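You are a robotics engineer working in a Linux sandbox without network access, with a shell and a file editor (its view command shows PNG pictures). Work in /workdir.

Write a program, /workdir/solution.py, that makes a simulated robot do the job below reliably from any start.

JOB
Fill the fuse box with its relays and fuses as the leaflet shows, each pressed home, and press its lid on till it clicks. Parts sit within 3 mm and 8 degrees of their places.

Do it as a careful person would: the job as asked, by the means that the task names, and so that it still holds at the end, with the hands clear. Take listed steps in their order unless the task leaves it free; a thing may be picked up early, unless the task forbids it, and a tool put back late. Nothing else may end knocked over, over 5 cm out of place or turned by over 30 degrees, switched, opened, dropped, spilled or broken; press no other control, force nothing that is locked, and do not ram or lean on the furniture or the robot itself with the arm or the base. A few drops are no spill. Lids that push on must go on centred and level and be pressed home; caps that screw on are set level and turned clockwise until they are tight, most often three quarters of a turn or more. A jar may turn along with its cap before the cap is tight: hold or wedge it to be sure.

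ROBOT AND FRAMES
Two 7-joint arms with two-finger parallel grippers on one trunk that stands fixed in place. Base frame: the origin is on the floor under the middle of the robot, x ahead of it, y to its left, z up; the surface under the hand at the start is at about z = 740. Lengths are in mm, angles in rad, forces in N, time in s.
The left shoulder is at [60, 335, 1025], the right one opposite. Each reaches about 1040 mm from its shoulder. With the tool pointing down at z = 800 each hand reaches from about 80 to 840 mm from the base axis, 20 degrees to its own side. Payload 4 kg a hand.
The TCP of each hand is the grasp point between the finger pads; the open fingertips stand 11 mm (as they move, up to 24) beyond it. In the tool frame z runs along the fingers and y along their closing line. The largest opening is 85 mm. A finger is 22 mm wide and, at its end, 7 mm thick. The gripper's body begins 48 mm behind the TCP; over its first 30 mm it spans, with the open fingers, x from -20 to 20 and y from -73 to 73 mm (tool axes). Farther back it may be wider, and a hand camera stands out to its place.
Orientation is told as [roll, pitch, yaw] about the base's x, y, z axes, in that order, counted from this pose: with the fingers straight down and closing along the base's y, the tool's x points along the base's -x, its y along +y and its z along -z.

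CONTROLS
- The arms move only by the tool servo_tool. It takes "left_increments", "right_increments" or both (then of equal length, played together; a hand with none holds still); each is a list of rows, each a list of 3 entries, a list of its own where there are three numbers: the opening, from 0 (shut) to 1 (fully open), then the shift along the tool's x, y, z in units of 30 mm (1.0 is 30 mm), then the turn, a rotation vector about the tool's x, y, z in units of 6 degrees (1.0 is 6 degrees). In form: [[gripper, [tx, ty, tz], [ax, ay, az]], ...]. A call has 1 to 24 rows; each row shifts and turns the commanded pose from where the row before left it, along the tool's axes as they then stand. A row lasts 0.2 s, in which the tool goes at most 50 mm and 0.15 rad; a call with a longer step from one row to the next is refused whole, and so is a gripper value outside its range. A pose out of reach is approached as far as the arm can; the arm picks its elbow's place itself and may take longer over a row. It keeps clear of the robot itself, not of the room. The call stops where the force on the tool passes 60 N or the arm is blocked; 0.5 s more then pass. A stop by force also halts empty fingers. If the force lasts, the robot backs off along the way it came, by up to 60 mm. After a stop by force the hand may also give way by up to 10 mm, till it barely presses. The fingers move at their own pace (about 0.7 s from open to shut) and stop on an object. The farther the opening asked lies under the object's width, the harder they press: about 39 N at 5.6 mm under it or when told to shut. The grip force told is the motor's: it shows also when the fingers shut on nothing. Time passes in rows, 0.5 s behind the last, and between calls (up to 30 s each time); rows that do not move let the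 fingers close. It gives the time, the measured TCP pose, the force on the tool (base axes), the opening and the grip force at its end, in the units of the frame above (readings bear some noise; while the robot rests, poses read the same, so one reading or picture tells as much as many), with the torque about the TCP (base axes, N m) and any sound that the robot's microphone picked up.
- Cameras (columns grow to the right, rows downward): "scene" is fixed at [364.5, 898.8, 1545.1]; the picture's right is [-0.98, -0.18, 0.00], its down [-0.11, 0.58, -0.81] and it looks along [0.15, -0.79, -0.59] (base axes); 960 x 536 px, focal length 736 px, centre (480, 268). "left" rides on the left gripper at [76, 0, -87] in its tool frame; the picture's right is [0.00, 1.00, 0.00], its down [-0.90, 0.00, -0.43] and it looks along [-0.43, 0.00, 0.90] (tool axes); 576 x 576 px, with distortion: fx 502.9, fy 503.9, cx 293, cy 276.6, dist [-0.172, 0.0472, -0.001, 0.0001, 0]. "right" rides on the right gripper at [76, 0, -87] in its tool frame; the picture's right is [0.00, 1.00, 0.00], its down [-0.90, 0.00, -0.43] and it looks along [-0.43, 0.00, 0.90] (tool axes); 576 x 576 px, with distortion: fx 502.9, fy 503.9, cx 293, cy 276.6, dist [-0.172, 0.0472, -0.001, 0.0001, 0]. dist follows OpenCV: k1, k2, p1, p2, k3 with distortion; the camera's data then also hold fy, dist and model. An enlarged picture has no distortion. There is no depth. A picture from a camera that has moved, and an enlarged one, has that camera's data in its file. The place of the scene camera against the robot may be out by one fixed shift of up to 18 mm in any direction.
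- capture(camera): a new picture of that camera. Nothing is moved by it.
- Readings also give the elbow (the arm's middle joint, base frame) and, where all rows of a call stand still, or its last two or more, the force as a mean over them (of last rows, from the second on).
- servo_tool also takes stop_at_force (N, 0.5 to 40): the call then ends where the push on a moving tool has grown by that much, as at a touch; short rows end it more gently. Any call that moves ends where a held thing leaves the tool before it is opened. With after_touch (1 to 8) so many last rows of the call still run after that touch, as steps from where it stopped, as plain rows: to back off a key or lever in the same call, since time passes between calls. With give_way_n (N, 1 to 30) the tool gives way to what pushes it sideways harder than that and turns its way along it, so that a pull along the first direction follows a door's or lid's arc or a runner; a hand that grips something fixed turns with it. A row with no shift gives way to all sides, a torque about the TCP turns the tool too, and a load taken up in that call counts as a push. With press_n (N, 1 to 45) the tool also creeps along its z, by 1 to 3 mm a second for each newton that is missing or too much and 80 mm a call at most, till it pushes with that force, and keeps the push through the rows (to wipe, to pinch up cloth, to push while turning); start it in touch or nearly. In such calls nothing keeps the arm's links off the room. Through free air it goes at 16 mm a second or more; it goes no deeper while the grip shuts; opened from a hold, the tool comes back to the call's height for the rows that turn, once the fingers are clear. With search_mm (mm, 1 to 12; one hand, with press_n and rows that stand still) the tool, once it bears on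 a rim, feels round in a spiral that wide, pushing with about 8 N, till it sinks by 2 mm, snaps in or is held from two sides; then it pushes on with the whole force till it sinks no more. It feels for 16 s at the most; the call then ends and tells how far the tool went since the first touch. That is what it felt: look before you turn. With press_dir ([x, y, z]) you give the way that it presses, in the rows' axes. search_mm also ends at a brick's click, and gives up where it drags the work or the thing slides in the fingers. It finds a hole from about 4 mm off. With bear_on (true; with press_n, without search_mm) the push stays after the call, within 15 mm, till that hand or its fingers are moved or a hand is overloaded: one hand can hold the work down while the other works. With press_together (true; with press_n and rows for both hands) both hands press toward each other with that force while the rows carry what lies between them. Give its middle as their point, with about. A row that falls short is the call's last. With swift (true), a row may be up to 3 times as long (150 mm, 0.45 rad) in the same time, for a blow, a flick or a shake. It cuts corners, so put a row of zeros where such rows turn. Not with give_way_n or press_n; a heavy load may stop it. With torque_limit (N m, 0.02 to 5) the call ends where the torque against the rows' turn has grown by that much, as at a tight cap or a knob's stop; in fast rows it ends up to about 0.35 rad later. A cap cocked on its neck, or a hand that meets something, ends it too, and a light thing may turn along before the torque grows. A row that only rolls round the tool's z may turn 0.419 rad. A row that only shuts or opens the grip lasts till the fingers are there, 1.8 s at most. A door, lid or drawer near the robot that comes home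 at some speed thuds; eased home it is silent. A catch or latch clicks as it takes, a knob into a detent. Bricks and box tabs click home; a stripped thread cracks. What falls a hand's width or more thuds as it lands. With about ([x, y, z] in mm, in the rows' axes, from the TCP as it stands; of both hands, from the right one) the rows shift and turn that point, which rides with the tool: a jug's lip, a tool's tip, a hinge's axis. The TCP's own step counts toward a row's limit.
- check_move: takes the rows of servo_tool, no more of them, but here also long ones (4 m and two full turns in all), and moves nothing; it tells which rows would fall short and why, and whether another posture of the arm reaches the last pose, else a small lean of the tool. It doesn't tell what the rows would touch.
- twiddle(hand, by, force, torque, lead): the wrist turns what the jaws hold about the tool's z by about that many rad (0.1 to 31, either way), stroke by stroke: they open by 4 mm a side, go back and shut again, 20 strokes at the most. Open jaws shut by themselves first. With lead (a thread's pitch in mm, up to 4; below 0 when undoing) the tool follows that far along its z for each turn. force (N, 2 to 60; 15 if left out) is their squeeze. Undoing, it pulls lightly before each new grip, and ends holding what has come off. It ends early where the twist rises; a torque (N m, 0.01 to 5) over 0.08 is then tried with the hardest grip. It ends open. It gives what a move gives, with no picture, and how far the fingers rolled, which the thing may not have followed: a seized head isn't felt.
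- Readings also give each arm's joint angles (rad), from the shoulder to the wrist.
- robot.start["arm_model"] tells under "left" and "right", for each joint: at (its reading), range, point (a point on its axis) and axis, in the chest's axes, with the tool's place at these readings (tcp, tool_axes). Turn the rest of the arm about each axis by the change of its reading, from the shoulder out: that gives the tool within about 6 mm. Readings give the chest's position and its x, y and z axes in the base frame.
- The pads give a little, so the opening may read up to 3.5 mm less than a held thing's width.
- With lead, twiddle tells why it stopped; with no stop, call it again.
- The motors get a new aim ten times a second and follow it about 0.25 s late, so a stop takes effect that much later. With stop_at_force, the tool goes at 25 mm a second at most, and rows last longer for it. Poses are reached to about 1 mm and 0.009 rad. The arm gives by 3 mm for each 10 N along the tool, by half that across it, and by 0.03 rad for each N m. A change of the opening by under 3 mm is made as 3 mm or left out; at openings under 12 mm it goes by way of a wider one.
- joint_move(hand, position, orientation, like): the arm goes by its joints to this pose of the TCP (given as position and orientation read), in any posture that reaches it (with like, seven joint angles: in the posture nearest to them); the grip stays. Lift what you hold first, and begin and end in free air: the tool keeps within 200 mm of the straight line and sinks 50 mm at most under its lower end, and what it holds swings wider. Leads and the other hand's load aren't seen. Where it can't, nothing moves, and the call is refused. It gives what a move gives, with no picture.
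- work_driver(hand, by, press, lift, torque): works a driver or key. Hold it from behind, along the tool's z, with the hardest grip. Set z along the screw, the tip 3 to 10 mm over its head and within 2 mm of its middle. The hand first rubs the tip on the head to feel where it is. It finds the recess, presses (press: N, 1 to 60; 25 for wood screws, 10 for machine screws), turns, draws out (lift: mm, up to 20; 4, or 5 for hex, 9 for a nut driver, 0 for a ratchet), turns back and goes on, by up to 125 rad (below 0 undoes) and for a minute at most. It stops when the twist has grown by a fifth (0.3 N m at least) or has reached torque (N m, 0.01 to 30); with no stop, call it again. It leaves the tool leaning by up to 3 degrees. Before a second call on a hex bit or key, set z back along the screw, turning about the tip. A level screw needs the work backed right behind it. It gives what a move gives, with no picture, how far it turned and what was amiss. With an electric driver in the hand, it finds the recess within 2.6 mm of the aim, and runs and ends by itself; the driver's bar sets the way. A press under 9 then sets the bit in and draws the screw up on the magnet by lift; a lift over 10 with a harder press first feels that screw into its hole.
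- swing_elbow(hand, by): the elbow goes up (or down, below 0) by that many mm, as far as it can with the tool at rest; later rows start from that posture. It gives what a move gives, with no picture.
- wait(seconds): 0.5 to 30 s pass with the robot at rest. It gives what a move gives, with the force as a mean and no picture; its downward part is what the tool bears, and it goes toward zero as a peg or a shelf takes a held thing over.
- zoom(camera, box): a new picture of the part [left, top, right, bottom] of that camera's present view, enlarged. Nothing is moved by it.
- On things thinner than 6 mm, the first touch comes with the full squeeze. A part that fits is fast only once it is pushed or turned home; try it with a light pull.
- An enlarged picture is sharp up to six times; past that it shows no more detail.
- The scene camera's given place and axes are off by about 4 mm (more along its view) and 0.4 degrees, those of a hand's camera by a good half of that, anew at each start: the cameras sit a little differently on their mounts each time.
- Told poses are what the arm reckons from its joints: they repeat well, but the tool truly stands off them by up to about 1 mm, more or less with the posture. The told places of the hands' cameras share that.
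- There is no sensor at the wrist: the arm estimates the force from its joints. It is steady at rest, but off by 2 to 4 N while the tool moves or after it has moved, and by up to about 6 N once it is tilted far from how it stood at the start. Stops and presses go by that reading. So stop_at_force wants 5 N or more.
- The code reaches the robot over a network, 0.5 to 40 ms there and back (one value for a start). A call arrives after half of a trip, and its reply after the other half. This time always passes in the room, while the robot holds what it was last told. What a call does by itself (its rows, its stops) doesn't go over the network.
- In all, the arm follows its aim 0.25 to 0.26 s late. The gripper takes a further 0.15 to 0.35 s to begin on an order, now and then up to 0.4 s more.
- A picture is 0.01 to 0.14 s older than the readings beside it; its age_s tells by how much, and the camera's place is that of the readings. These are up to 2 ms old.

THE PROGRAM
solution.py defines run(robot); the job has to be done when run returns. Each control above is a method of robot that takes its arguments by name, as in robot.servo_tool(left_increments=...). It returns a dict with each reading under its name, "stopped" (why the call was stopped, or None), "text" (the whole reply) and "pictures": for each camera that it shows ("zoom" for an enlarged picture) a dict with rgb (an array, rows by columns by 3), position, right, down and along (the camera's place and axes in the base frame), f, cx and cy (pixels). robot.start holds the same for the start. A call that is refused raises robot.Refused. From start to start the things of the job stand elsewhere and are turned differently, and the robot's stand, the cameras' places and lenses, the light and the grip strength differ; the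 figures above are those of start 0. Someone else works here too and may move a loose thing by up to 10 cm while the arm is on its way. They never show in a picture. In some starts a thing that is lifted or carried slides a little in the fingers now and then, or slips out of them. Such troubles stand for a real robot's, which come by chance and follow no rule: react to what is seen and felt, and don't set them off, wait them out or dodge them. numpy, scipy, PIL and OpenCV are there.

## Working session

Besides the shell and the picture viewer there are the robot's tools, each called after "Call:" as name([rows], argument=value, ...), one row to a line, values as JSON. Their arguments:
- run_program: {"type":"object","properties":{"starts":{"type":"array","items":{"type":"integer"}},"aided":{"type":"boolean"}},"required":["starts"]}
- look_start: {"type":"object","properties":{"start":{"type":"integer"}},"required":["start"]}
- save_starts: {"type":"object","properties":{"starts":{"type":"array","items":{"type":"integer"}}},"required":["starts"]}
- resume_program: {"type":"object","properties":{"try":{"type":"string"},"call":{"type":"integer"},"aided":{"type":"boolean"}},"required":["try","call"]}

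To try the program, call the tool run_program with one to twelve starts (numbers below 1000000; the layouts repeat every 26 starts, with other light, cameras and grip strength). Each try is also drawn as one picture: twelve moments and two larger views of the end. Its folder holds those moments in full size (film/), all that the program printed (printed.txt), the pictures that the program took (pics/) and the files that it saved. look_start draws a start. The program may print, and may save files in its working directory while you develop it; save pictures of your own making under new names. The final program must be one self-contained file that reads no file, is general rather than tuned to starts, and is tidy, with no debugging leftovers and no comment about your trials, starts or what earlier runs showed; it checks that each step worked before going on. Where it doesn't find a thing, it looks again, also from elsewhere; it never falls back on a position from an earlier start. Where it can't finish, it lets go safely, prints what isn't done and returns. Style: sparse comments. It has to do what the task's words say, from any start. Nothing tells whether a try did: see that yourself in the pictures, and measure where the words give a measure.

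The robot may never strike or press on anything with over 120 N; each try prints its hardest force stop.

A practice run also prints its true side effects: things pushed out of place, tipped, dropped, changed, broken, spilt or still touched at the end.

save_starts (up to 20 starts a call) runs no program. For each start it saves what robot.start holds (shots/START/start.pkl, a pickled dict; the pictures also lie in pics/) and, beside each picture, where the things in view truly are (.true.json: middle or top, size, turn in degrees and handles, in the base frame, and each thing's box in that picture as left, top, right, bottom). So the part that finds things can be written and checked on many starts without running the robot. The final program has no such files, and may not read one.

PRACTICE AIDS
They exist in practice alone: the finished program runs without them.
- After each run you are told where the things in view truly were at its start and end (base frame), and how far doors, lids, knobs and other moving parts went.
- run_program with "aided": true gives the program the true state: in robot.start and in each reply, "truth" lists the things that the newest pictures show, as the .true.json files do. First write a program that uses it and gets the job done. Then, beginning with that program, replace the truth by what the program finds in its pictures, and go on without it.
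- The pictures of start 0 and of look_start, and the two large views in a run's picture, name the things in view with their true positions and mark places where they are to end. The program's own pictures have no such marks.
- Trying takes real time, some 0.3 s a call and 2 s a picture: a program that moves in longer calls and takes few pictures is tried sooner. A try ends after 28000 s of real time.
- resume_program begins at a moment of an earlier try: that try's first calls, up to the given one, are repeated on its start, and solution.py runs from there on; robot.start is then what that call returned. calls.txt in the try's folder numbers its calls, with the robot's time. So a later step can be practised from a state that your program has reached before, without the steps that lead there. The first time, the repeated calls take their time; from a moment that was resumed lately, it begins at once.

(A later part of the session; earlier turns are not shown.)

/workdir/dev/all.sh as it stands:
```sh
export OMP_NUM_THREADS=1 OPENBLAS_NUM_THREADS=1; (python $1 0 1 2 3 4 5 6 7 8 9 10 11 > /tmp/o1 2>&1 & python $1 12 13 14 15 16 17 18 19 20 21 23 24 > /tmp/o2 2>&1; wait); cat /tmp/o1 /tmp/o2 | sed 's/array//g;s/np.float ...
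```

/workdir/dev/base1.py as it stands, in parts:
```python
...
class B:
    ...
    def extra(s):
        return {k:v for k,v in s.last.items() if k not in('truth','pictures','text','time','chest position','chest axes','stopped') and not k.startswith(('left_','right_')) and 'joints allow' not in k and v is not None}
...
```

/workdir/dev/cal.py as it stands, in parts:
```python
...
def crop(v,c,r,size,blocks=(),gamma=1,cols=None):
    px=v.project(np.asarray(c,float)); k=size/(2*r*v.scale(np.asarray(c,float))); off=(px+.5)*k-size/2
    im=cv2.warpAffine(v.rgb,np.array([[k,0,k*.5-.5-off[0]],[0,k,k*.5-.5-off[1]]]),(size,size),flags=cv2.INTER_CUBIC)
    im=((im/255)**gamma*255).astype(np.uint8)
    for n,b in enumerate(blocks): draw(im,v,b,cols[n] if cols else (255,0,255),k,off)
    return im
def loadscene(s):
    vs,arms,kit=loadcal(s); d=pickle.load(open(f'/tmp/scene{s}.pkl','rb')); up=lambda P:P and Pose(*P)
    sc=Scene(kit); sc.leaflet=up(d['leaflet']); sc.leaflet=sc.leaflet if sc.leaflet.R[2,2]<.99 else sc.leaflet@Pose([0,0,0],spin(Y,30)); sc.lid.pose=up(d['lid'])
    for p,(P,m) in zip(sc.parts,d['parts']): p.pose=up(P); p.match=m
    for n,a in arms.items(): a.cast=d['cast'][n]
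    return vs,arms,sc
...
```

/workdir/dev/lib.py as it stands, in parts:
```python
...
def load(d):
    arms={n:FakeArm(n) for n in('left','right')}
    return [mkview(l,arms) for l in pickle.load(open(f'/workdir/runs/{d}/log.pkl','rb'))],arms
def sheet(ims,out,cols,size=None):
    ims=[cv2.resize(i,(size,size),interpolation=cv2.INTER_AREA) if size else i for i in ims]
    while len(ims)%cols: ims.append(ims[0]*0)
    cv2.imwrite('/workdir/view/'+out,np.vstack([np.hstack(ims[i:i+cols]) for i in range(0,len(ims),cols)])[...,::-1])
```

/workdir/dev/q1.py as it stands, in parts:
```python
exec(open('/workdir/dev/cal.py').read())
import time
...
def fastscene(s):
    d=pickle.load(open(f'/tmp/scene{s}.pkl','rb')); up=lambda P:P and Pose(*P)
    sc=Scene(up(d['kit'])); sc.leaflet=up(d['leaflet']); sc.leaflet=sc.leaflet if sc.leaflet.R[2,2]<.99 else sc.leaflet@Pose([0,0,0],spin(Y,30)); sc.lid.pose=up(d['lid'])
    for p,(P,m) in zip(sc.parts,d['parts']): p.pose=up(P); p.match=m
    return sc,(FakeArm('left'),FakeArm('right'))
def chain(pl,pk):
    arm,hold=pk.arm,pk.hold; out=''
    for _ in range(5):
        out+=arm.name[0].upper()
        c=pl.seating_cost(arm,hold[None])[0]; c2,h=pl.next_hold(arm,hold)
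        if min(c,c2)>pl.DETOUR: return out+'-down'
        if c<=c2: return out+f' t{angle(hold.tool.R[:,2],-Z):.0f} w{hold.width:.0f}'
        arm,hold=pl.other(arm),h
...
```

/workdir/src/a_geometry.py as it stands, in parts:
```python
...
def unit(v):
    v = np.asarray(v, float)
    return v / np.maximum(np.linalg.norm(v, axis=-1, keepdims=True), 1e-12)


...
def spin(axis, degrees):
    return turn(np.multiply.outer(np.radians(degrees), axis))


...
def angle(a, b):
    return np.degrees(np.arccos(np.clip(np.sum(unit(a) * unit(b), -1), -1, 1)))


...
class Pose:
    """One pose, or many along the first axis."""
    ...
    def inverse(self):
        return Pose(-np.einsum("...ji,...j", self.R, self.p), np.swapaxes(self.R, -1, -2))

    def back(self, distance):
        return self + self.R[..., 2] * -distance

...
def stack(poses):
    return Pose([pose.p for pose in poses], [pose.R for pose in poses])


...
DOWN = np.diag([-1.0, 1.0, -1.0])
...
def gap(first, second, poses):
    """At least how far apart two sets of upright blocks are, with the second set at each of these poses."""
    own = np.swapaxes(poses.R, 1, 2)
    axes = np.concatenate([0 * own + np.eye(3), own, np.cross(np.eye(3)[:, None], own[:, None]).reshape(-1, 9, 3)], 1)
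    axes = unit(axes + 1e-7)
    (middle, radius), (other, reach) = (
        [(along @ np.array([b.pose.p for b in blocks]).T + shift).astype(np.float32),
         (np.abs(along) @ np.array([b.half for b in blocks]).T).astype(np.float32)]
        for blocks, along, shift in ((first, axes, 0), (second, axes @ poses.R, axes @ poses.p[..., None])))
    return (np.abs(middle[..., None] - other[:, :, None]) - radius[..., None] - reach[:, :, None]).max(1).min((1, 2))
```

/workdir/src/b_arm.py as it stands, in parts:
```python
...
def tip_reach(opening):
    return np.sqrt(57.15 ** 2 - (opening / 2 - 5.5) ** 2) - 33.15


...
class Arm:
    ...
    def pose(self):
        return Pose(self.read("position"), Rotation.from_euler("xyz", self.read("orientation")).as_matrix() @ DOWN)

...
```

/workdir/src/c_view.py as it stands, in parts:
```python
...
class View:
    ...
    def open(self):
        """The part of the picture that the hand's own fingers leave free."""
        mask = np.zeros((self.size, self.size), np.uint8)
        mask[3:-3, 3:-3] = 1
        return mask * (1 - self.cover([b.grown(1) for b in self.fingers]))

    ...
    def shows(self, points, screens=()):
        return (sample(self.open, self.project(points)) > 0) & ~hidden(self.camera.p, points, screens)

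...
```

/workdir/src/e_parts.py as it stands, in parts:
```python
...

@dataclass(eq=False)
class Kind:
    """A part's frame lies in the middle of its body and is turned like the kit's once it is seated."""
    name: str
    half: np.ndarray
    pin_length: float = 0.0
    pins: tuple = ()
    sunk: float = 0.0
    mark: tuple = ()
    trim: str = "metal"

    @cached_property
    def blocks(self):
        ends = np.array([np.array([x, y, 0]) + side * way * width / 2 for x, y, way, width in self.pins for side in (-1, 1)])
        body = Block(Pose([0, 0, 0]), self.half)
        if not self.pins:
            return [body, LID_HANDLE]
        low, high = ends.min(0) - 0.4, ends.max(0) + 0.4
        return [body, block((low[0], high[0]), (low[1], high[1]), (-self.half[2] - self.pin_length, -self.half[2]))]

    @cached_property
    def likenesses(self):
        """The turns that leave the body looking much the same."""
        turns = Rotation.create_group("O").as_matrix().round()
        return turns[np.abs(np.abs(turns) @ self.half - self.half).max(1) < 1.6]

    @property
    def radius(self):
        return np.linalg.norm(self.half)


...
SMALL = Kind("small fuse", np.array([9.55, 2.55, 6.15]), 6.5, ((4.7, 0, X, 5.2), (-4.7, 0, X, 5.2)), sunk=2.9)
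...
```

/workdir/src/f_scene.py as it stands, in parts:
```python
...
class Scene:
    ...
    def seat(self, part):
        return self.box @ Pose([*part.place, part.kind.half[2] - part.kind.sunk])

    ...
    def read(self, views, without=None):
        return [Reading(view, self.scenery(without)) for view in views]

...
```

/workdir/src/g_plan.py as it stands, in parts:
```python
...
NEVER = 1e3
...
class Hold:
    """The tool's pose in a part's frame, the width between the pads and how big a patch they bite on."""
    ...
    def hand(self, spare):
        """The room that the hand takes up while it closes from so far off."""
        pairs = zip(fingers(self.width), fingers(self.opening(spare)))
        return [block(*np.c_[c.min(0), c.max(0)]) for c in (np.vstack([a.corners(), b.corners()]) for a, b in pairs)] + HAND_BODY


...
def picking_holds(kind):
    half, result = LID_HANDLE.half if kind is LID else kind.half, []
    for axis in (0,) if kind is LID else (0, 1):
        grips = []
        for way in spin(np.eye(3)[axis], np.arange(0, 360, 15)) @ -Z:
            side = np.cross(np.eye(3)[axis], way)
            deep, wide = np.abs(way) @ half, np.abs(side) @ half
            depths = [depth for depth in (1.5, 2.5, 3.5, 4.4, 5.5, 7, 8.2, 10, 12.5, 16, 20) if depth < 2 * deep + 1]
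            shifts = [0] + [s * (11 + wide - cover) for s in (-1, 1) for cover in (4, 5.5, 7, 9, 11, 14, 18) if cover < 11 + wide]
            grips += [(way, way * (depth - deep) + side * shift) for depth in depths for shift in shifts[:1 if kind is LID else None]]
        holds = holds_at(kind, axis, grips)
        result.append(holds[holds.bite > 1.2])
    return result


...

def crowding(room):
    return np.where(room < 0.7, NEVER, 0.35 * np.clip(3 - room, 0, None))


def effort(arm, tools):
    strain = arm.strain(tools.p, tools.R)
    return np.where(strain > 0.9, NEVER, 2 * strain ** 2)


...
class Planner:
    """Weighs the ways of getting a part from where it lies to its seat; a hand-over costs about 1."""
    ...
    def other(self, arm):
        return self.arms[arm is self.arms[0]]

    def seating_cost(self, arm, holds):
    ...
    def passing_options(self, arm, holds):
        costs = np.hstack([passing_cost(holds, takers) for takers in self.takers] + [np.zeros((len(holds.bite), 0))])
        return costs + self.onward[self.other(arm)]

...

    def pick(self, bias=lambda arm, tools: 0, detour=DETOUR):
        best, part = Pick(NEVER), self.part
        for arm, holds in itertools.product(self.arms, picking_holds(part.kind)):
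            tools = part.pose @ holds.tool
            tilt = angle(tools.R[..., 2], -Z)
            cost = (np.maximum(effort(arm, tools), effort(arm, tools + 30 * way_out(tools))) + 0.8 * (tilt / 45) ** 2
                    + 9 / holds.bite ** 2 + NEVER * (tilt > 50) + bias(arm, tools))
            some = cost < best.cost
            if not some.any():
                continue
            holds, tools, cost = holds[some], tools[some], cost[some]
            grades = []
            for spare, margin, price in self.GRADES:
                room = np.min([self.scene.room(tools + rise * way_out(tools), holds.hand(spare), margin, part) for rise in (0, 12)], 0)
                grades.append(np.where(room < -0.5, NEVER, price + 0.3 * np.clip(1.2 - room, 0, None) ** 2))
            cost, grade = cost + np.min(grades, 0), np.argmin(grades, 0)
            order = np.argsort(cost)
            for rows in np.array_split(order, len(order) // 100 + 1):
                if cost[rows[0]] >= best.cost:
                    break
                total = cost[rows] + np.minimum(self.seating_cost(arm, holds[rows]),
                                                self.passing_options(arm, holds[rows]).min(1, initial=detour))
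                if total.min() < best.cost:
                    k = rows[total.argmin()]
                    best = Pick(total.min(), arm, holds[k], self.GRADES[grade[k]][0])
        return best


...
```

```bash
cd /workdir; cat > dev/q2.py <<'E'
__name__='x'; exec(open('/workdir/dev/q1.py').read())
bad=[]
for s in map(int,sys.argv[1:]):
    sc,arms=fastscene(s); t=time.time(); costs=[]
    for kind in (CUBE,SLIM,LARGE,SMALL,LID):
        todo=[p for p in sc.parts+[sc.lid] if p.kind is kind]
        while todo:
            plans=[]
            for p in todo:
                pl=Planner(sc,arms,p); plans.append((pl.pick(),pl,p))
                if plans[-1][0].cost<4.5: break
            pk,pl,p=min(plans,key=lambda x:x[0].cost); costs.append(pk.cost)
            if pk.cost>(6 if kind is SMALL else 4.5):
                print(' ',s,p,(sc.kit.inverse()@p.pose).p.round(),'world',p.pose.p[:2].round(),'tilt',angle(p.pose.R[:,2],Z).round(),'cost',round(pk.cost,1),pk.arm and (chain(pl,pk),'bite',pk.hold.bite.round(1).item(),'sp',pk.spare,'ptilt',angle((p.pose@pk.hold.tool).R[:,2],-Z).round().item()))
                pickle.dump((s,str(p),p.pose.p,pk.cost),open(f'/tmp/bad_{s}_{len(costs)}.pk','wb'))
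            todo.remove(p); p.pose=sc.seat(p); p.seated=True
E
cat > dev/q3.py <<'E'
exec(open('/workdir/dev/cal.py').read())
B=sorted([pickle.load(open(f,'rb')) for f in glob.glob('/tmp/bad_*.pk')],key=lambda b:b[0]); ims=[]; last=None
for s,n,c,cost in B:
    if cost<float(sys.argv[1]): continue
    if s!=last: vs,arms,sc=loadscene(s); last=s
    Zs=[v for v in vs if v.tag[0]=='part' and np.linalg.norm(c-v.tag[1]['centre'])<14] or [v for v in vs if v.shows(c[None]).all()]
    v=min(Zs,key=lambda v:angle(v.camera.p-c,Z)); im=crop(v,c,34,220); cv2.putText(im,f'{s} {n[:12]} {cost:.0f}',(2,14),0,.45,(255,0,255),1); ims.append(im)
sheet(ims,'a.png',7)
E
rm -f /tmp/bad_*; time bash dev/all.sh dev/q2.py; python dev/q3.py 100
```

```text
  0 red small fuse [-117.   56.  -41.] world [ 482. -134.] tilt 92.0 cost 1000.0 None
  0 blue small fuse [-115.   80.  -39.] world [ 484. -109.] tilt 116.0 cost 1000.0 None
  0 yellow small fuse [-83. 134. -33.] world [516. -56.] tilt 91.0 cost 1000.0 None
  1 black cube relay [147.  96. -29.] world [797.   6.] tilt 89.0 cost 1000.0 None
  1 grey cube relay [129. 365. -26.] world [778. 275.] tilt 90.0 cost 1000.0 None
  1 red small fuse [-96. 252. -34.] world [553. 161.] tilt 91.0 cost 6.7 ('L-down', 'bite', 4.2, 'sp', 5.5, 'ptilt', 1.0)
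  1 red small fuse [ -4. 127. -34.] world [646.  37.] tilt 92.0 cost 7.1 ('L-down', 'bite', 3.4, 'sp', 5.5, 'ptilt', 2.0)
  1 purple small fuse [-19. 370. -42.] world [630. 279.] tilt 90.0 cost 1000.0 None
  2 brown slim relay [ 38. 124. -27.] world [637. -15.] tilt 91.0 cost 1000.0 None
  2 blue small fuse [-98. 301. -34.] world [501. 162.] tilt 90.0 cost 6.8 ('L-down', 'bite', 3.4, 'sp', 5.5, 'ptilt', 1.0)
  2 red small fuse [-118.  109.  -41.] world [481. -31.] tilt 87.0 cost 1000.0 None
  2 white small fuse [-116.  252.  -42.] world [483. 112.] tilt 87.0 cost 1000.0 None
  3 black cube relay [162.  89. -30.] world [ 761. -101.] tilt 90.0 cost 1000.0 None
  3 yellow small fuse [-116.  268.  -42.] world [483.  78.] tilt 91.0 cost 6.9 ('LR t0 w5', 'bite', 2.0, 'sp', 2, 'ptilt', 1.0)
  3 red small fuse [-51. 122. -34.] world [548. -68.] tilt 91.0 cost 1000.0 None
  3 purple small fuse [-120.  293.  -42.] world [479. 103.] tilt 90.0 cost 1000.0 None
  4 blue slim relay [104. 162. -29.] world [703. -28.] tilt 89.0 cost 1000.0 None
  4 brown slim relay [ 52. 128. -29.] world [650. -62.] tilt 90.0 cost 1000.0 None
  4 red large fuse [-97. 170. -31.] world [502. -20.] tilt 88.0 cost 1000.0 None
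  4 red small fuse [  4. 247. -23.] world [603.  57.] tilt 0.0 cost 1000.0 None
  5 black cube relay [133.  41. -27.] world [ 783. -149.] tilt 91.0 cost 1000.0 None
  5 red large fuse [-97. 220. -32.] world [552.  30.] tilt 89.0 cost 1000.0 None
  5 green large fuse [-60. 123. -31.] world [590. -67.] tilt 91.0 cost 1000.0 None
  5 yellow small fuse [-88. 182. -33.] world [561.  -8.] tilt 90.0 cost 6.8 ('L-down', 'bite', 3.4, 'sp', 5.5, 'ptilt', 1.0)
  5 purple small fuse [-26. 377. -42.] world [622. 187.] tilt 90.0 cost 7.5 ('L-down', 'bite', 4.1, 'sp', 3.5, 'ptilt', 0.0)
  5 red small fuse [ 41. 369. -42.] world [690. 179.] tilt 86.0 cost 8.8 ('L-down', 'bite', 2.4, 'sp', 3.5, 'ptilt', 4.0)
  5 blue small fuse [-58. 368. -42.] world [591. 178.] tilt 86.0 cost 1000.0 None
  6 blue slim relay [110. -19. -29.] world [ 760. -158.] tilt 91.0 cost 1000.0 None
  6 purple small fuse [-80. 365. -39.] world [569. 225.] tilt 117.0 cost 7.8 ('L-down', 'bite', 4.1, 'sp', 3.5, 'ptilt', 3.0)
  6 red small fuse [-86. 268. -33.] world [563. 128.] tilt 80.0 cost 9.2 ('LRLR t0 w5', 'bite', 3.0, 'sp', 2, 'ptilt', 5.0)
  6 blue small fuse [-115.  111.  -41.] world [535. -28.] tilt 89.0 cost 1000.0 None
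  7 white small fuse [-128.  230.  -42.] world [472. 140.] tilt 91.0 cost 6.9 ('L-down', 'bite', 3.4, 'sp', 5.5, 'ptilt', 2.0)
  7 purple small fuse [-10. 372. -42.] world [589. 282.] tilt 89.0 cost 7.4 ('L-down', 'bite', 3.4, 'sp', 3.5, 'ptilt', 1.0)
  7 red small fuse [-97. 335. -34.] world [502. 245.] tilt 89.0 cost 7.9 ('L-down', 'bite', 3.1, 'sp', 3.5, 'ptilt', 1.0)
  7 red small fuse [-129.   68.  -42.] world [470. -22.] tilt 91.0 cost 10.4 ('L-down', 'bite', 2.6, 'sp', 2, 'ptilt', 29.0)
  7 yellow small fuse [-119.   49.  -42.] world [480. -41.] tilt 90.0 cost 1000.0 None
  7 blue small fuse [-45. 370. -42.] world [554. 280.] tilt 91.0 cost 1000.0 None
  8 brown slim relay [150.  53. -36.] world [798. -37.] tilt 90.0 cost 4.6 ('RLR t0 w15', 'bite', 4.4, 'sp', 5.5, 'ptilt', 45.0)
  8 blue slim relay [159. 147. -37.] world [807.  58.] tilt 90.0 cost 4.9 ('RLR t0 w15', 'bite', 7.9, 'sp', 5.5, 'ptilt', 45.0)
  8 red small fuse [-117.  295.  -40.] world [532. 206.] tilt 106.0 cost 10.3 ('L-down', 'bite', 2.1, 'sp', 2, 'ptilt', 1.0)
  8 blue small fuse [  5. 328. -23.] world [653. 239.] tilt 29.0 cost 1000.0 None
  8 white small fuse [-109.   40.  -38.] world [539. -49.] tilt 83.0 cost 1000.0 None
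  8 purple small fuse [-84. 202. -33.] world [565. 112.] tilt 89.0 cost 1000.0 None
  9 brown slim relay [103. 218. -27.] world [701. 129.] tilt 90.0 cost 1000.0 None
  9 white small fuse [-148.  359.  -42.] world [450. 269.] tilt 94.0 cost 6.4 ('LR t0 w5', 'bite', 3.2, 'sp', 2, 'ptilt', 4.0)
  9 yellow small fuse [-133.  327.  -42.] world [466. 237.] tilt 91.0 cost 6.7 ('LR t0 w5', 'bite', 2.4, 'sp', 2, 'ptilt', 1.0)
  9 purple small fuse [-92. 226. -34.] world [507. 137.] tilt 90.0 cost 6.8 ('L-down', 'bite', 4.2, 'sp', 5.5, 'ptilt', 0.0)
  10 brown slim relay [140.  38. -37.] world [790. -51.] tilt 90.0 cost 1000.0 None
  10 red large fuse [-99. 262. -32.] world [550. 172.] tilt 90.0 cost 1000.0 None
  10 blue small fuse [-99. 171. -34.] world [550.  81.] tilt 92.0 cost 6.6 ('RLR t14 w5', 'bite', 2.7, 'sp', 3.5, 'ptilt', 17.0)
  10 blue small fuse [-130.  239.  -42.] world [519. 149.] tilt 90.0 cost 6.9 ('L-down', 'bite', 3.4, 'sp', 5.5, 'ptilt', 1.0)
  11 brown slim relay [130.  65. -36.] world [729. -25.] tilt 91.0 cost 8.0 ('LRL t14 w15', 'bite', 2.5, 'sp', 2, 'ptilt', 46.0)
  11 blue small fuse [-95. 156. -33.] world [505.  66.] tilt 90.0 cost 6.5 ('L-down', 'bite', 4.2, 'sp', 5.5, 'ptilt', 0.0)
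  11 red small fuse [-122.  107.  -42.] world [478.  17.] tilt 92.0 cost 6.7 ('LR t0 w5', 'bite', 2.4, 'sp', 2, 'ptilt', 2.0)
  12 purple small fuse [ 23. 377. -41.] world [622. 237.] tilt 91.0 cost 7.0 ('L-down', 'bite', 3.2, 'sp', 5.5, 'ptilt', 2.0)
  12 red small fuse [-50. 131. -33.] world [549.  -9.] tilt 90.0 cost 1000.0 None
  12 blue small fuse [-65. 371. -42.] world [533. 231.] tilt 91.0 cost 1000.0 None
  12 yellow small fuse [-115.  196.  -39.] world [484.  56.] tilt 114.0 cost 1000.0 None
  12 red small fuse [-100.  303.  -33.] world [499. 163.] tilt 90.0 cost 1000.0 None
  12 blue small fuse [-89. 231. -33.] world [510.  91.] tilt 88.0 cost 1000.0 None
  13 brown slim relay [124. 173. -32.] world [773.  33.] tilt 102.0 cost 4.5 ('RLR t0 w15', 'bite', 7.5, 'sp', 5.5, 'ptilt', 36.0)
  13 yellow small fuse [-132.  132.  -42.] world [518.  -9.] tilt 90.0 cost 6.8 ('LR t0 w5', 'bite', 2.4, 'sp', 2, 'ptilt', 0.0)
  13 red small fuse [-119.   96.  -42.] world [530. -45.] tilt 91.0 cost 1000.0 None
  14 brown slim relay [109.  15. -28.] world [ 709. -224.] tilt 90.0 cost 7.0 ('R-down', 'bite', 3.2, 'sp', 5.5, 'ptilt', 0.0)
  14 purple small fuse [-127.  231.  -41.] world [472.  -9.] tilt 84.0 cost 6.5 ('RLR t14 w5', 'bite', 2.7, 'sp', 5.5, 'ptilt', 9.0)
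  14 red small fuse [-108.  266.  -36.] world [491.  27.] tilt 104.0 cost 6.6 ('LR t0 w5', 'bite', 2.7, 'sp', 2, 'ptilt', 26.0)
  14 yellow small fuse [-11. 364. -39.] world [588. 124.] tilt 121.0 cost 7.1 ('L-down', 'bite', 4.6, 'sp', 3.5, 'ptilt', 2.0)
  14 red small fuse [-11. 129. -34.] world [ 589. -111.] tilt 90.0 cost 8.9 ('R-down', 'bite', 4.2, 'sp', 2, 'ptilt', 0.0)
  15 brown slim relay [131. -12. -37.] world [ 730. -102.] tilt 91.0 cost 8.8 ('R-down', 'bite', 3.6, 'sp', 2, 'ptilt', 14.0)
  15 red large fuse [-91. 244. -31.] world [507. 154.] tilt 89.0 cost 1000.0 None
  15 red small fuse [-39. 358. -35.] world [560. 268.] tilt 55.0 cost 7.3 ('L-down', 'bite', 4.0, 'sp', 3.5, 'ptilt', 16.0)
  15 blue small fuse [  8. 369. -41.] world [606. 279.] tilt 91.0 cost 9.9 ('L-down', 'bite', 2.4, 'sp', 2, 'ptilt', 1.0)
  15 purple small fuse [-109.  334.  -36.] world [490. 244.] tilt 97.0 cost 1000.0 None
  16 brown slim relay [152.  71. -37.] world [ 801. -119.] tilt 90.0 cost 6.2 ('R-down', 'bite', 10.9, 'sp', 5.5, 'ptilt', 15.0)
  16 red large fuse [-93. 231. -32.] world [556.  41.] tilt 90.0 cost 1000.0 None
  16 white small fuse [-101.  370.  -42.] world [548. 180.] tilt 89.0 cost 6.8 ('L-down', 'bite', 3.4, 'sp', 5.5, 'ptilt', 1.0)
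  16 blue small fuse [  6. 376. -42.] world [654. 186.] tilt 96.0 cost 7.6 ('L-down', 'bite', 3.0, 'sp', 3.5, 'ptilt', 9.0)
  16 red small fuse [-114.  209.  -41.] world [535.  19.] tilt 89.0 cost 1000.0 None
  16 red small fuse [-93. 166. -33.] world [556. -24.] tilt 90.0 cost 1000.0 None
  16 blue small fuse [  1. 121. -33.] world [650. -69.] tilt 91.0 cost 1000.0 None
  17 red small fuse [-89.  44. -34.] world [509. -95.] tilt 90.0 cost 6.9 ('L-down', 'bite', 3.4, 'sp', 5.5, 'ptilt', 1.0)
  17 yellow small fuse [-20. 129. -34.] world [579. -10.] tilt 90.0 cost 1000.0 None
  17 red small fuse [-97. 238. -34.] world [501.  99.] tilt 92.0 cost 1000.0 None
  18 black cube relay [141. -96. -30.] world [ 790. -287.] tilt 90.0 cost 1000.0 None
  18 brown slim relay [110.  69. -29.] world [ 758. -121.] tilt 90.0 cost 8.6 ('L-down', 'bite', 6.2, 'sp', 5.5, 'ptilt', 45.0)
  18 blue slim relay [112. 208. -29.] world [761.  18.] tilt 90.0 cost 9.0 ('RLR t0 w15', 'bite', 1.9, 'sp', 2, 'ptilt', 45.0)
  18 orange large fuse [-92. 294. -32.] world [557. 103.] tilt 90.0 cost 1000.0 None
  18 purple small fuse [-128.  173.  -41.] world [521. -18.] tilt 88.0 cost 6.7 ('LR t0 w5', 'bite', 2.4, 'sp', 2, 'ptilt', 2.0)
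  18 yellow small fuse [-126.  375.  -42.] world [523. 185.] tilt 89.0 cost 7.2 ('L-down', 'bite', 4.1, 'sp', 5.5, 'ptilt', 1.0)
  18 blue small fuse [-79. 370. -42.] world [570. 180.] tilt 90.0 cost 10.3 ('L-down', 'bite', 2.4, 'sp', 2, 'ptilt', 0.0)
  18 white small fuse [-115.  343.  -42.] world [534. 153.] tilt 90.0 cost 1000.0 None
  18 red small fuse [-95. 230. -34.] world [554.  39.] tilt 91.0 cost 1000.0 None
  19 black cube relay [  44. -142.  -21.] world [ 643. -282.] tilt 87.0 cost 4.7 ('RLR t0 w28', 'bite', 5.4, 'sp', 2, 'ptilt', 13.0)
  19 blue slim relay [111. 212. -29.] world [710.  72.] tilt 90.0 cost 7.4 ('LRL t0 w15', 'bite', 2.5, 'sp', 5.5, 'ptilt', 45.0)
  19 blue small fuse [  4. 247. -24.] world [602. 107.] tilt 1.0 cost 1000.0 None
  19 blue small fuse [-107.  297.  -37.] world [491. 157.] tilt 83.0 cost 1000.0 None
  20 blue small fuse [ 12. 368. -42.] world [610. 178.] tilt 90.0 cost 1000.0 None
  20 yellow small fuse [-99. 248. -33.] world [499.  58.] tilt 88.0 cost 1000.0 None
  20 red small fuse [-86. 217. -33.] world [512.  27.] tilt 86.0 cost 1000.0 None
  21 blue small fuse [-97. 153. -33.] world [552.  64.] tilt 91.0 cost 6.8 ('L-down', 'bite', 3.4, 'sp', 5.5, 'ptilt', 3.0)
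  21 blue small fuse [-134.  133.  -42.] world [515.  43.] tilt 90.0 cost 6.8 ('L-down', 'bite', 3.4, 'sp', 5.5, 'ptilt', 2.0)
  21 red small fuse [-117.   87.  -40.] world [532.  -3.] tilt 108.0 cost 9.7 ('L-down', 'bite', 2.6, 'sp', 2, 'ptilt', 3.0)
  21 white small fuse [-116.  207.  -41.] world [533. 117.] tilt 87.0 cost 1000.0 None
  21 red small fuse [-94. 247. -34.] world [555. 157.] tilt 88.0 cost 1000.0 None
  23 dark green cube relay [132. 253. -26.] world [730.  63.] tilt 89.0 cost 1000.0 None
  23 blue slim relay [ 63. 128. -28.] world [661. -61.] tilt 90.0 cost 1000.0 None
  23 blue small fuse [-95. 212. -34.] world [503.  22.] tilt 91.0 cost 6.8 ('RLR t14 w5', 'bite', 2.1, 'sp', 5.5, 'ptilt', 16.0)
  23 red small fuse [-134.  133.  -41.] world [464. -57.] tilt 85.0 cost 7.4 ('L-down', 'bite', 3.4, 'sp', 3.5, 'ptilt', 6.0)
  23 blue small fuse [-120.  249.  -41.] world [478.  60.] tilt 89.0 cost 9.9 ('L-down', 'bite', 2.4, 'sp', 2, 'ptilt', 1.0)
  24 brown slim relay [136.  69. -37.] world [ 735. -171.] tilt 91.0 cost 6.3 ('R-down', 'bite', 6.2, 'sp', 5.5, 'ptilt', 14.0)
  24 blue small fuse [-93. 106. -34.] world [ 505. -134.] tilt 89.0 cost 6.9 ('L-down', 'bite', 3.4, 'sp', 5.5, 'ptilt', 2.0)
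  24 red small fuse [-34. 131. -34.] world [ 565. -109.] tilt 90.0 cost 1000.0 None
real	2m32.940s
user	4m48.269s
sys	0m3.221s
```

View /workdir/view/a.png

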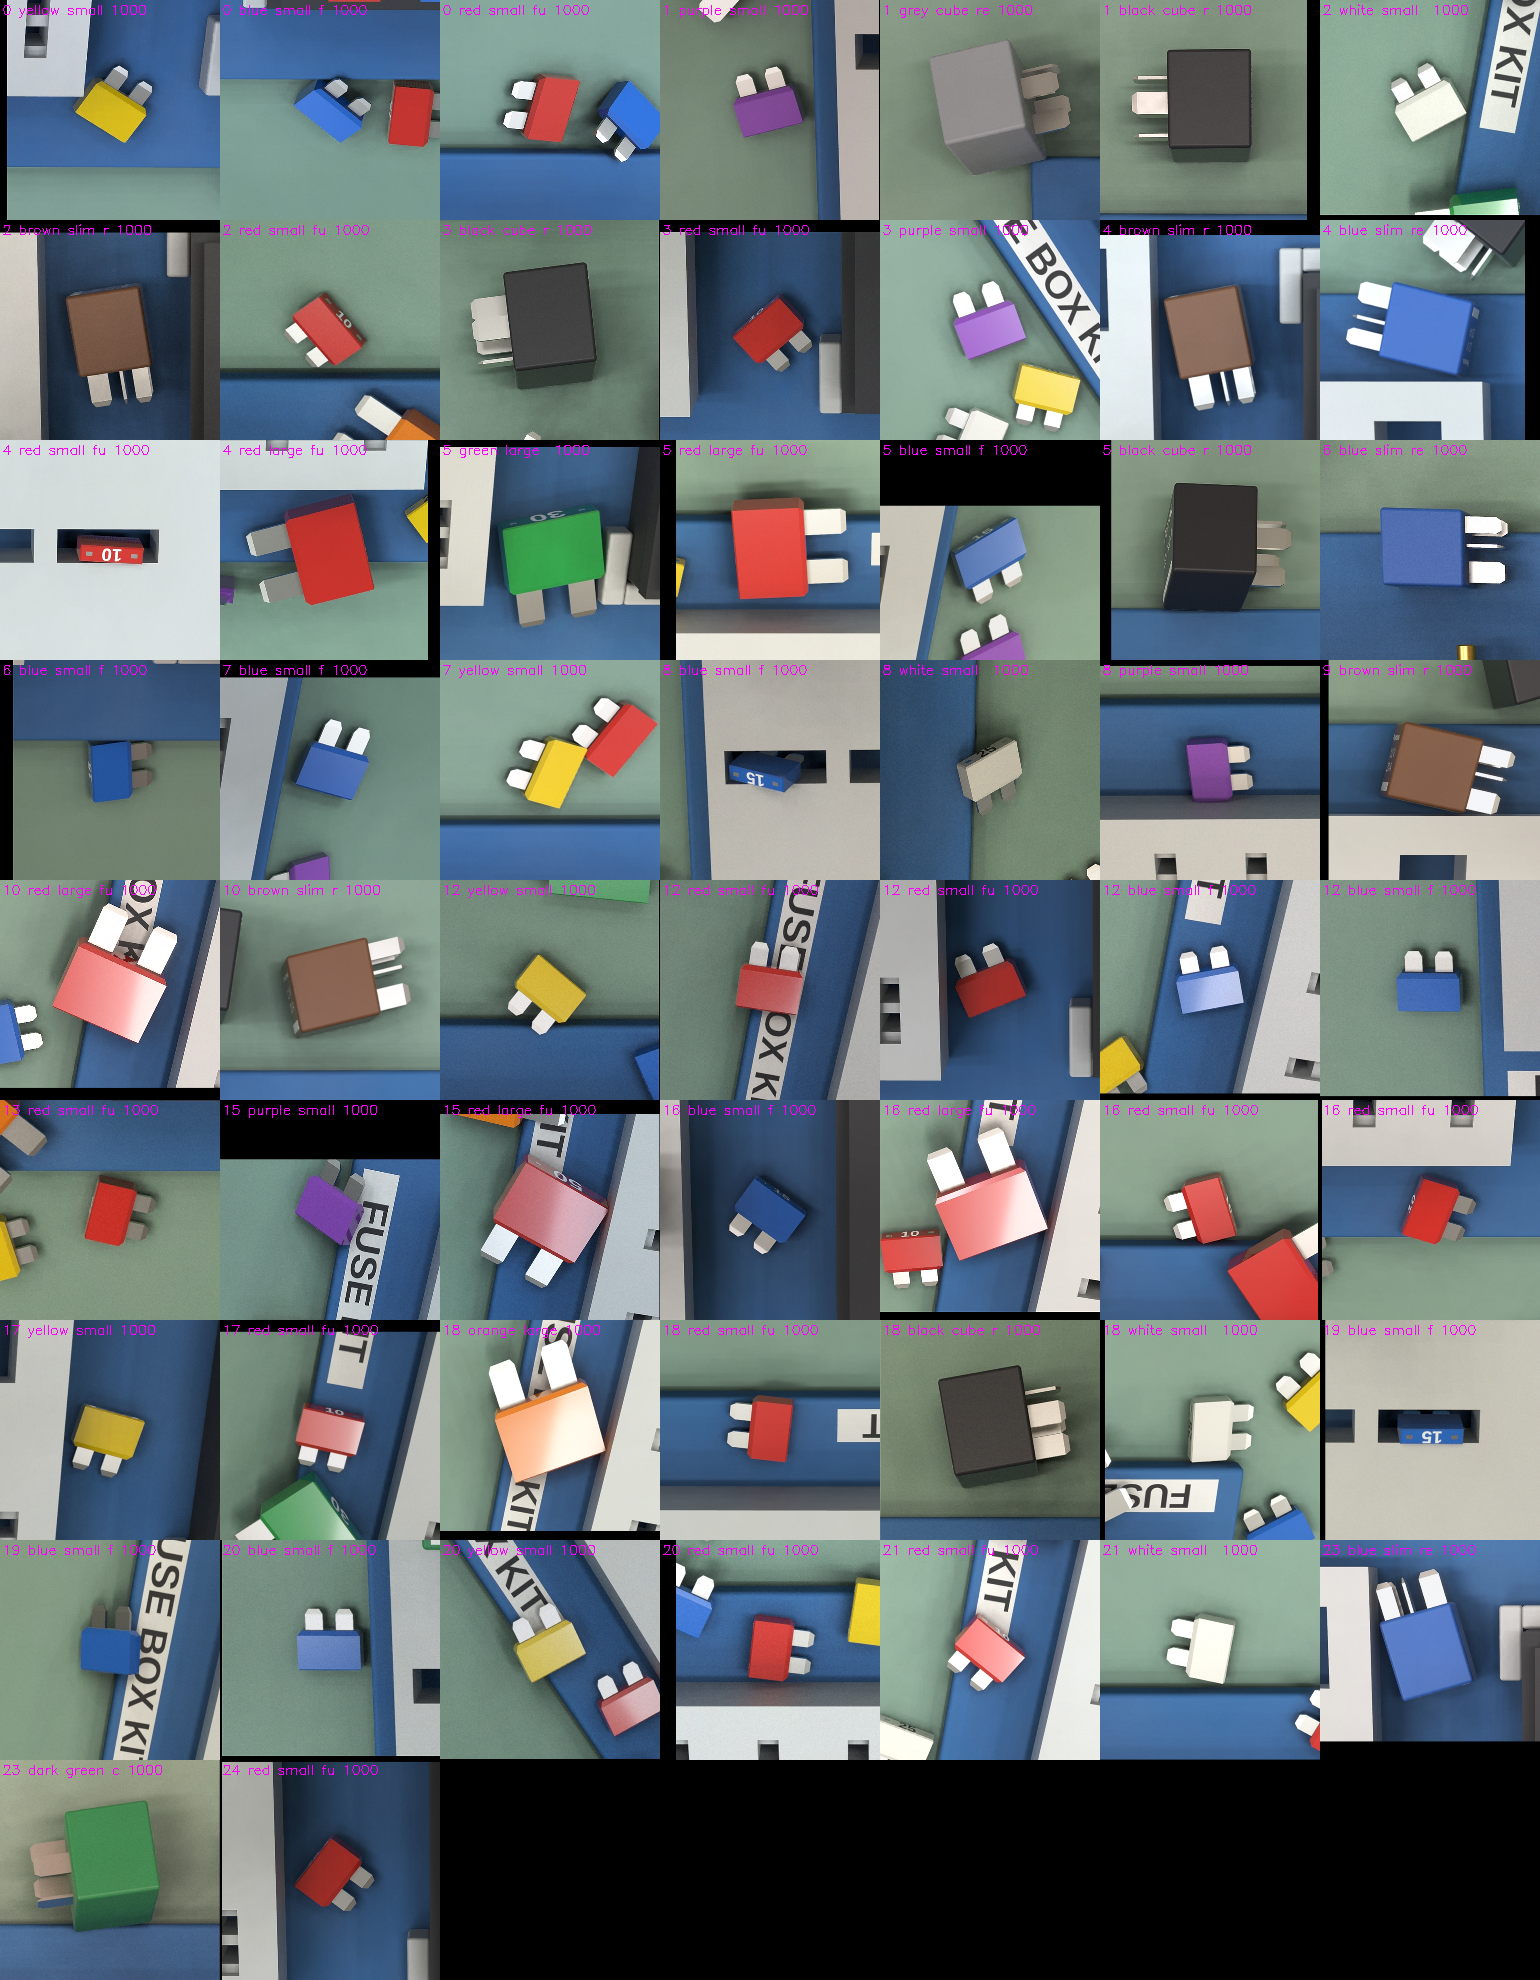

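```bash
cd /workdir; python - <<'E'
p='src/e_parts.py'; s=open(p).read()
s=s.replace('''    @cached_property
    def likenesses(self):''','''    @cached_property
    def skin(self):
        """Points all over the body and the pins."""
        grid = np.stack(np.meshgrid(*[np.linspace(-1, 1, int(20 * h / self.radius) + 3) for h in self.half]), -1).reshape(-1, 3)
        pins = [np.array([x, y, -self.half[2] - t * self.pin_length]) + way * s * width
                for x, y, way, width in self.pins for t in (0.3, 0.6, 1) for s in (-0.45, 0, 0.45)]
        return np.vstack([grid[np.abs(grid).max(1) == 1] * self.half] + pins)

    @cached_property
    def likenesses(self):''')
open(p,'w').write(s)
p='src/g_plan.py'; s=open(p).read()
s=s.replace("(1.5, 2.5, 3.5, 4.4, 5.5, 7, 8.2, 10, 12.5, 16, 20)","(1.3, 2.1, 2.8, 3.6, 4.4, 5.5, 7, 8.2, 10, 12.5, 16, 20)")
s=s.replace("holds[holds.bite > 1.2]","holds[holds.bite > 1]")
a=s.index("    def pick(self, bias")
s=s[:a]+'''    def picking_cost(self, arm, holds, extra, limit):
        """The holds that cost less than the limit to pick the part up with, cheapest first, and their spare openings."""
        tools = self.part.pose @ holds.tool
        tilt = angle(tools.R[..., 2], -Z)
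        cost = (np.maximum(effort(arm, tools), effort(arm, tools + 30 * way_out(tools))) + 0.8 * (tilt / 45) ** 2
                + 9 / holds.bite ** 2 + NEVER * (tilt > 50) + extra(arm, tools))
        some = cost < limit
        holds, tools, grades = holds[some], tools[some], []
        for spare, margin, price in self.GRADES:
            room = np.min([self.scene.room(tools + rise * way_out(tools), holds.hand(spare), margin, self.part) for rise in (0, 12)], 0)
            grades.append(np.where(room < -0.8, NEVER, price + 0.3 * np.clip(1.2 - room, 0, None) ** 2))
        cost = cost[some] + np.min(grades, 0)
        order = np.argsort(cost)[:np.sum(cost < limit)]
        return holds[order], cost[order], np.array(self.GRADES)[np.argmin(grades, 0)[order], 0]

    def pick(self, extra=lambda arm, tools: 0, detour=DETOUR):
        best = Pick(NEVER)
        for arm, holds in itertools.product(self.arms, picking_holds(self.part.kind)):
            holds, cost, spare = self.picking_cost(arm, holds, extra, best.cost)
            for first in range(0, len(cost), 100):
                if cost[first] < best.cost:
                    rows = np.s_[first:first + 100]
                    total = cost[rows] + np.minimum(self.seating_cost(arm, holds[rows]),
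                                                    self.passing_options(arm, holds[rows]).min(1, initial=detour))
                    k = first + total.argmin()
                    best = min(best, Pick(total.min(), arm, holds[k], spare[k]))
        for arm in self.arms if best.cost > detour + 2 and self.takers else ():
            for holds in rough_holds(arm, self.part):
                holds, cost, spare = self.picking_cost(arm, holds, extra, best.cost - detour - 1)
                if len(cost):
                    best = Pick(cost[0] + detour + 1, arm, holds[0], spare[0], True)
        return best


def way_out(tools):
    """Upward, as nearly as the pads allow."""
    closing = tools.R[..., 1]
    return unit(Z - closing * closing[..., 2:])
'''
s=s.replace('''@dataclass
class Pick:
    cost: float
    arm: Arm = None
    hold: Hold = None
    spare: float = 0.0
''','''@dataclass
class Pick:
    cost: float
    arm: Arm = None
    hold: Hold = None
    spare: float = 0.0
    rough: bool = False

    def __lt__(self, other):
        return self.cost < other.cost
''')
s=s.replace('''def crowding(room):''','''def rough_holds(arm, part):
    """Grips on corners or pins, good enough to lift a part out of a tight spot."""
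    sideways, found = unit(np.cross(part.pose.p - arm.shoulder, Z)), {}
    for lean, yaw in itertools.product((0, 12, 24, 36), range(0, 360, 10)):
        R = part.pose.R.T @ spin(sideways, lean) @ spin(Z, yaw) @ DOWN
        if effort(arm, part.pose @ Pose([0, 0, 0], R).back(35)) >= NEVER:
            continue
        x, y, z = (part.kind.skin @ R).T
        shift, tip = (g.reshape(-1, 1) for g in np.meshgrid(np.arange(-12, 13, 2), np.linspace(z.min(), z.max(), 11)[3:]))
        inside = np.minimum(11 - np.abs(x - shift), tip - z)
        sides = np.array([-y, y])[:, None]
        ends, touching = (np.where(inside > margin, sides, -99).max(-1) for margin in (-2, 1))
        contact = (inside > 1) & (sides > touching[..., None] - 0.7)
        starts, stops = (np.array([np.where(contact, sense * u, -99).max(-1) for u in (x, z)]) for sense in (-1, 1))
        skew = np.linalg.norm(np.clip(-starts - stops[:, ::-1], 0, None).max(1), axis=0) / touching.sum(0)
        bite = np.minimum(1.5 * np.where(contact, inside, 0).max(-1).min(0), 6)
        bite /= np.sqrt(1 + (skew / 0.25) ** 2 + ((ends - touching).sum(0) / 3) ** 2)
        for k in np.flatnonzero((bite > 1) & (touching.min(0) > 0)):
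            width = 2 * np.ceil(ends[:, k].sum() / 2)
            place = [shift[k, 0], (ends[1, k] - ends[0, k]) / 2, tip[k, 0] - tip_reach(width)]
            found.setdefault(width, []).append((R @ place, R, bite[k]))
    return [Hold(Pose(p, R), width, np.array(bite)) for width, (p, R, bite) in ((w, zip(*rows)) for w, rows in found.items())]


def crowding(room):''')
open(p,'w').write(s)
p='src/a_geometry.py'; s=open(p).read()
s=s.replace(".max(1).min((1, 2))",".max(1).min((1, 2))")
open(p,'w').write(s)
p='dev/q1.py'; s=open(p).read()
s=s.replace("    arm,hold=pk.arm,pk.hold; out=''\n","    arm,hold=pk.arm,pk.hold; out=''\n    if pk.rough: return 'rough '+arm.name[0]+f' w{hold.width:.0f}'\n")
open(p,'w').write(s)
p='dev/q2.py'; s=open(p).read()
s=s.replace("(6 if kind is SMALL else 4.5)","10")
open(p,'w').write(s)
E
rm -f /tmp/bad_*; time bash dev/all.sh dev/q2.py | cut -c1-170; python dev/q3.py 10
```

```text
/workdir/src/g_plan.py:95: RuntimeWarning: invalid value encountered in divide
  skew = np.linalg.norm(np.clip(-starts - stops[:, ::-1], 0, None).max(1), axis=0) / touching.sum(0)
  8 blue small fuse [  5. 328. -23.] world [653. 239.] tilt 29.0 cost 1000.0 None
/workdir/src/g_plan.py:95: RuntimeWarning: invalid value encountered in divide
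  skew = np.linalg.norm(np.clip(-starts - stops[:, ::-1], 0, None).max(1), axis=0) / touching.sum(0)
  19 blue small fuse [  4. 247. -24.] world [602. 107.] tilt 1.0 cost 13.0 ('LRL t14 w5', 'bite', 1.0, 'sp', (5.5), 'ptilt', 1.0)
real	7m35.824s
user	14m18.419s
sys	0m7.703s
```

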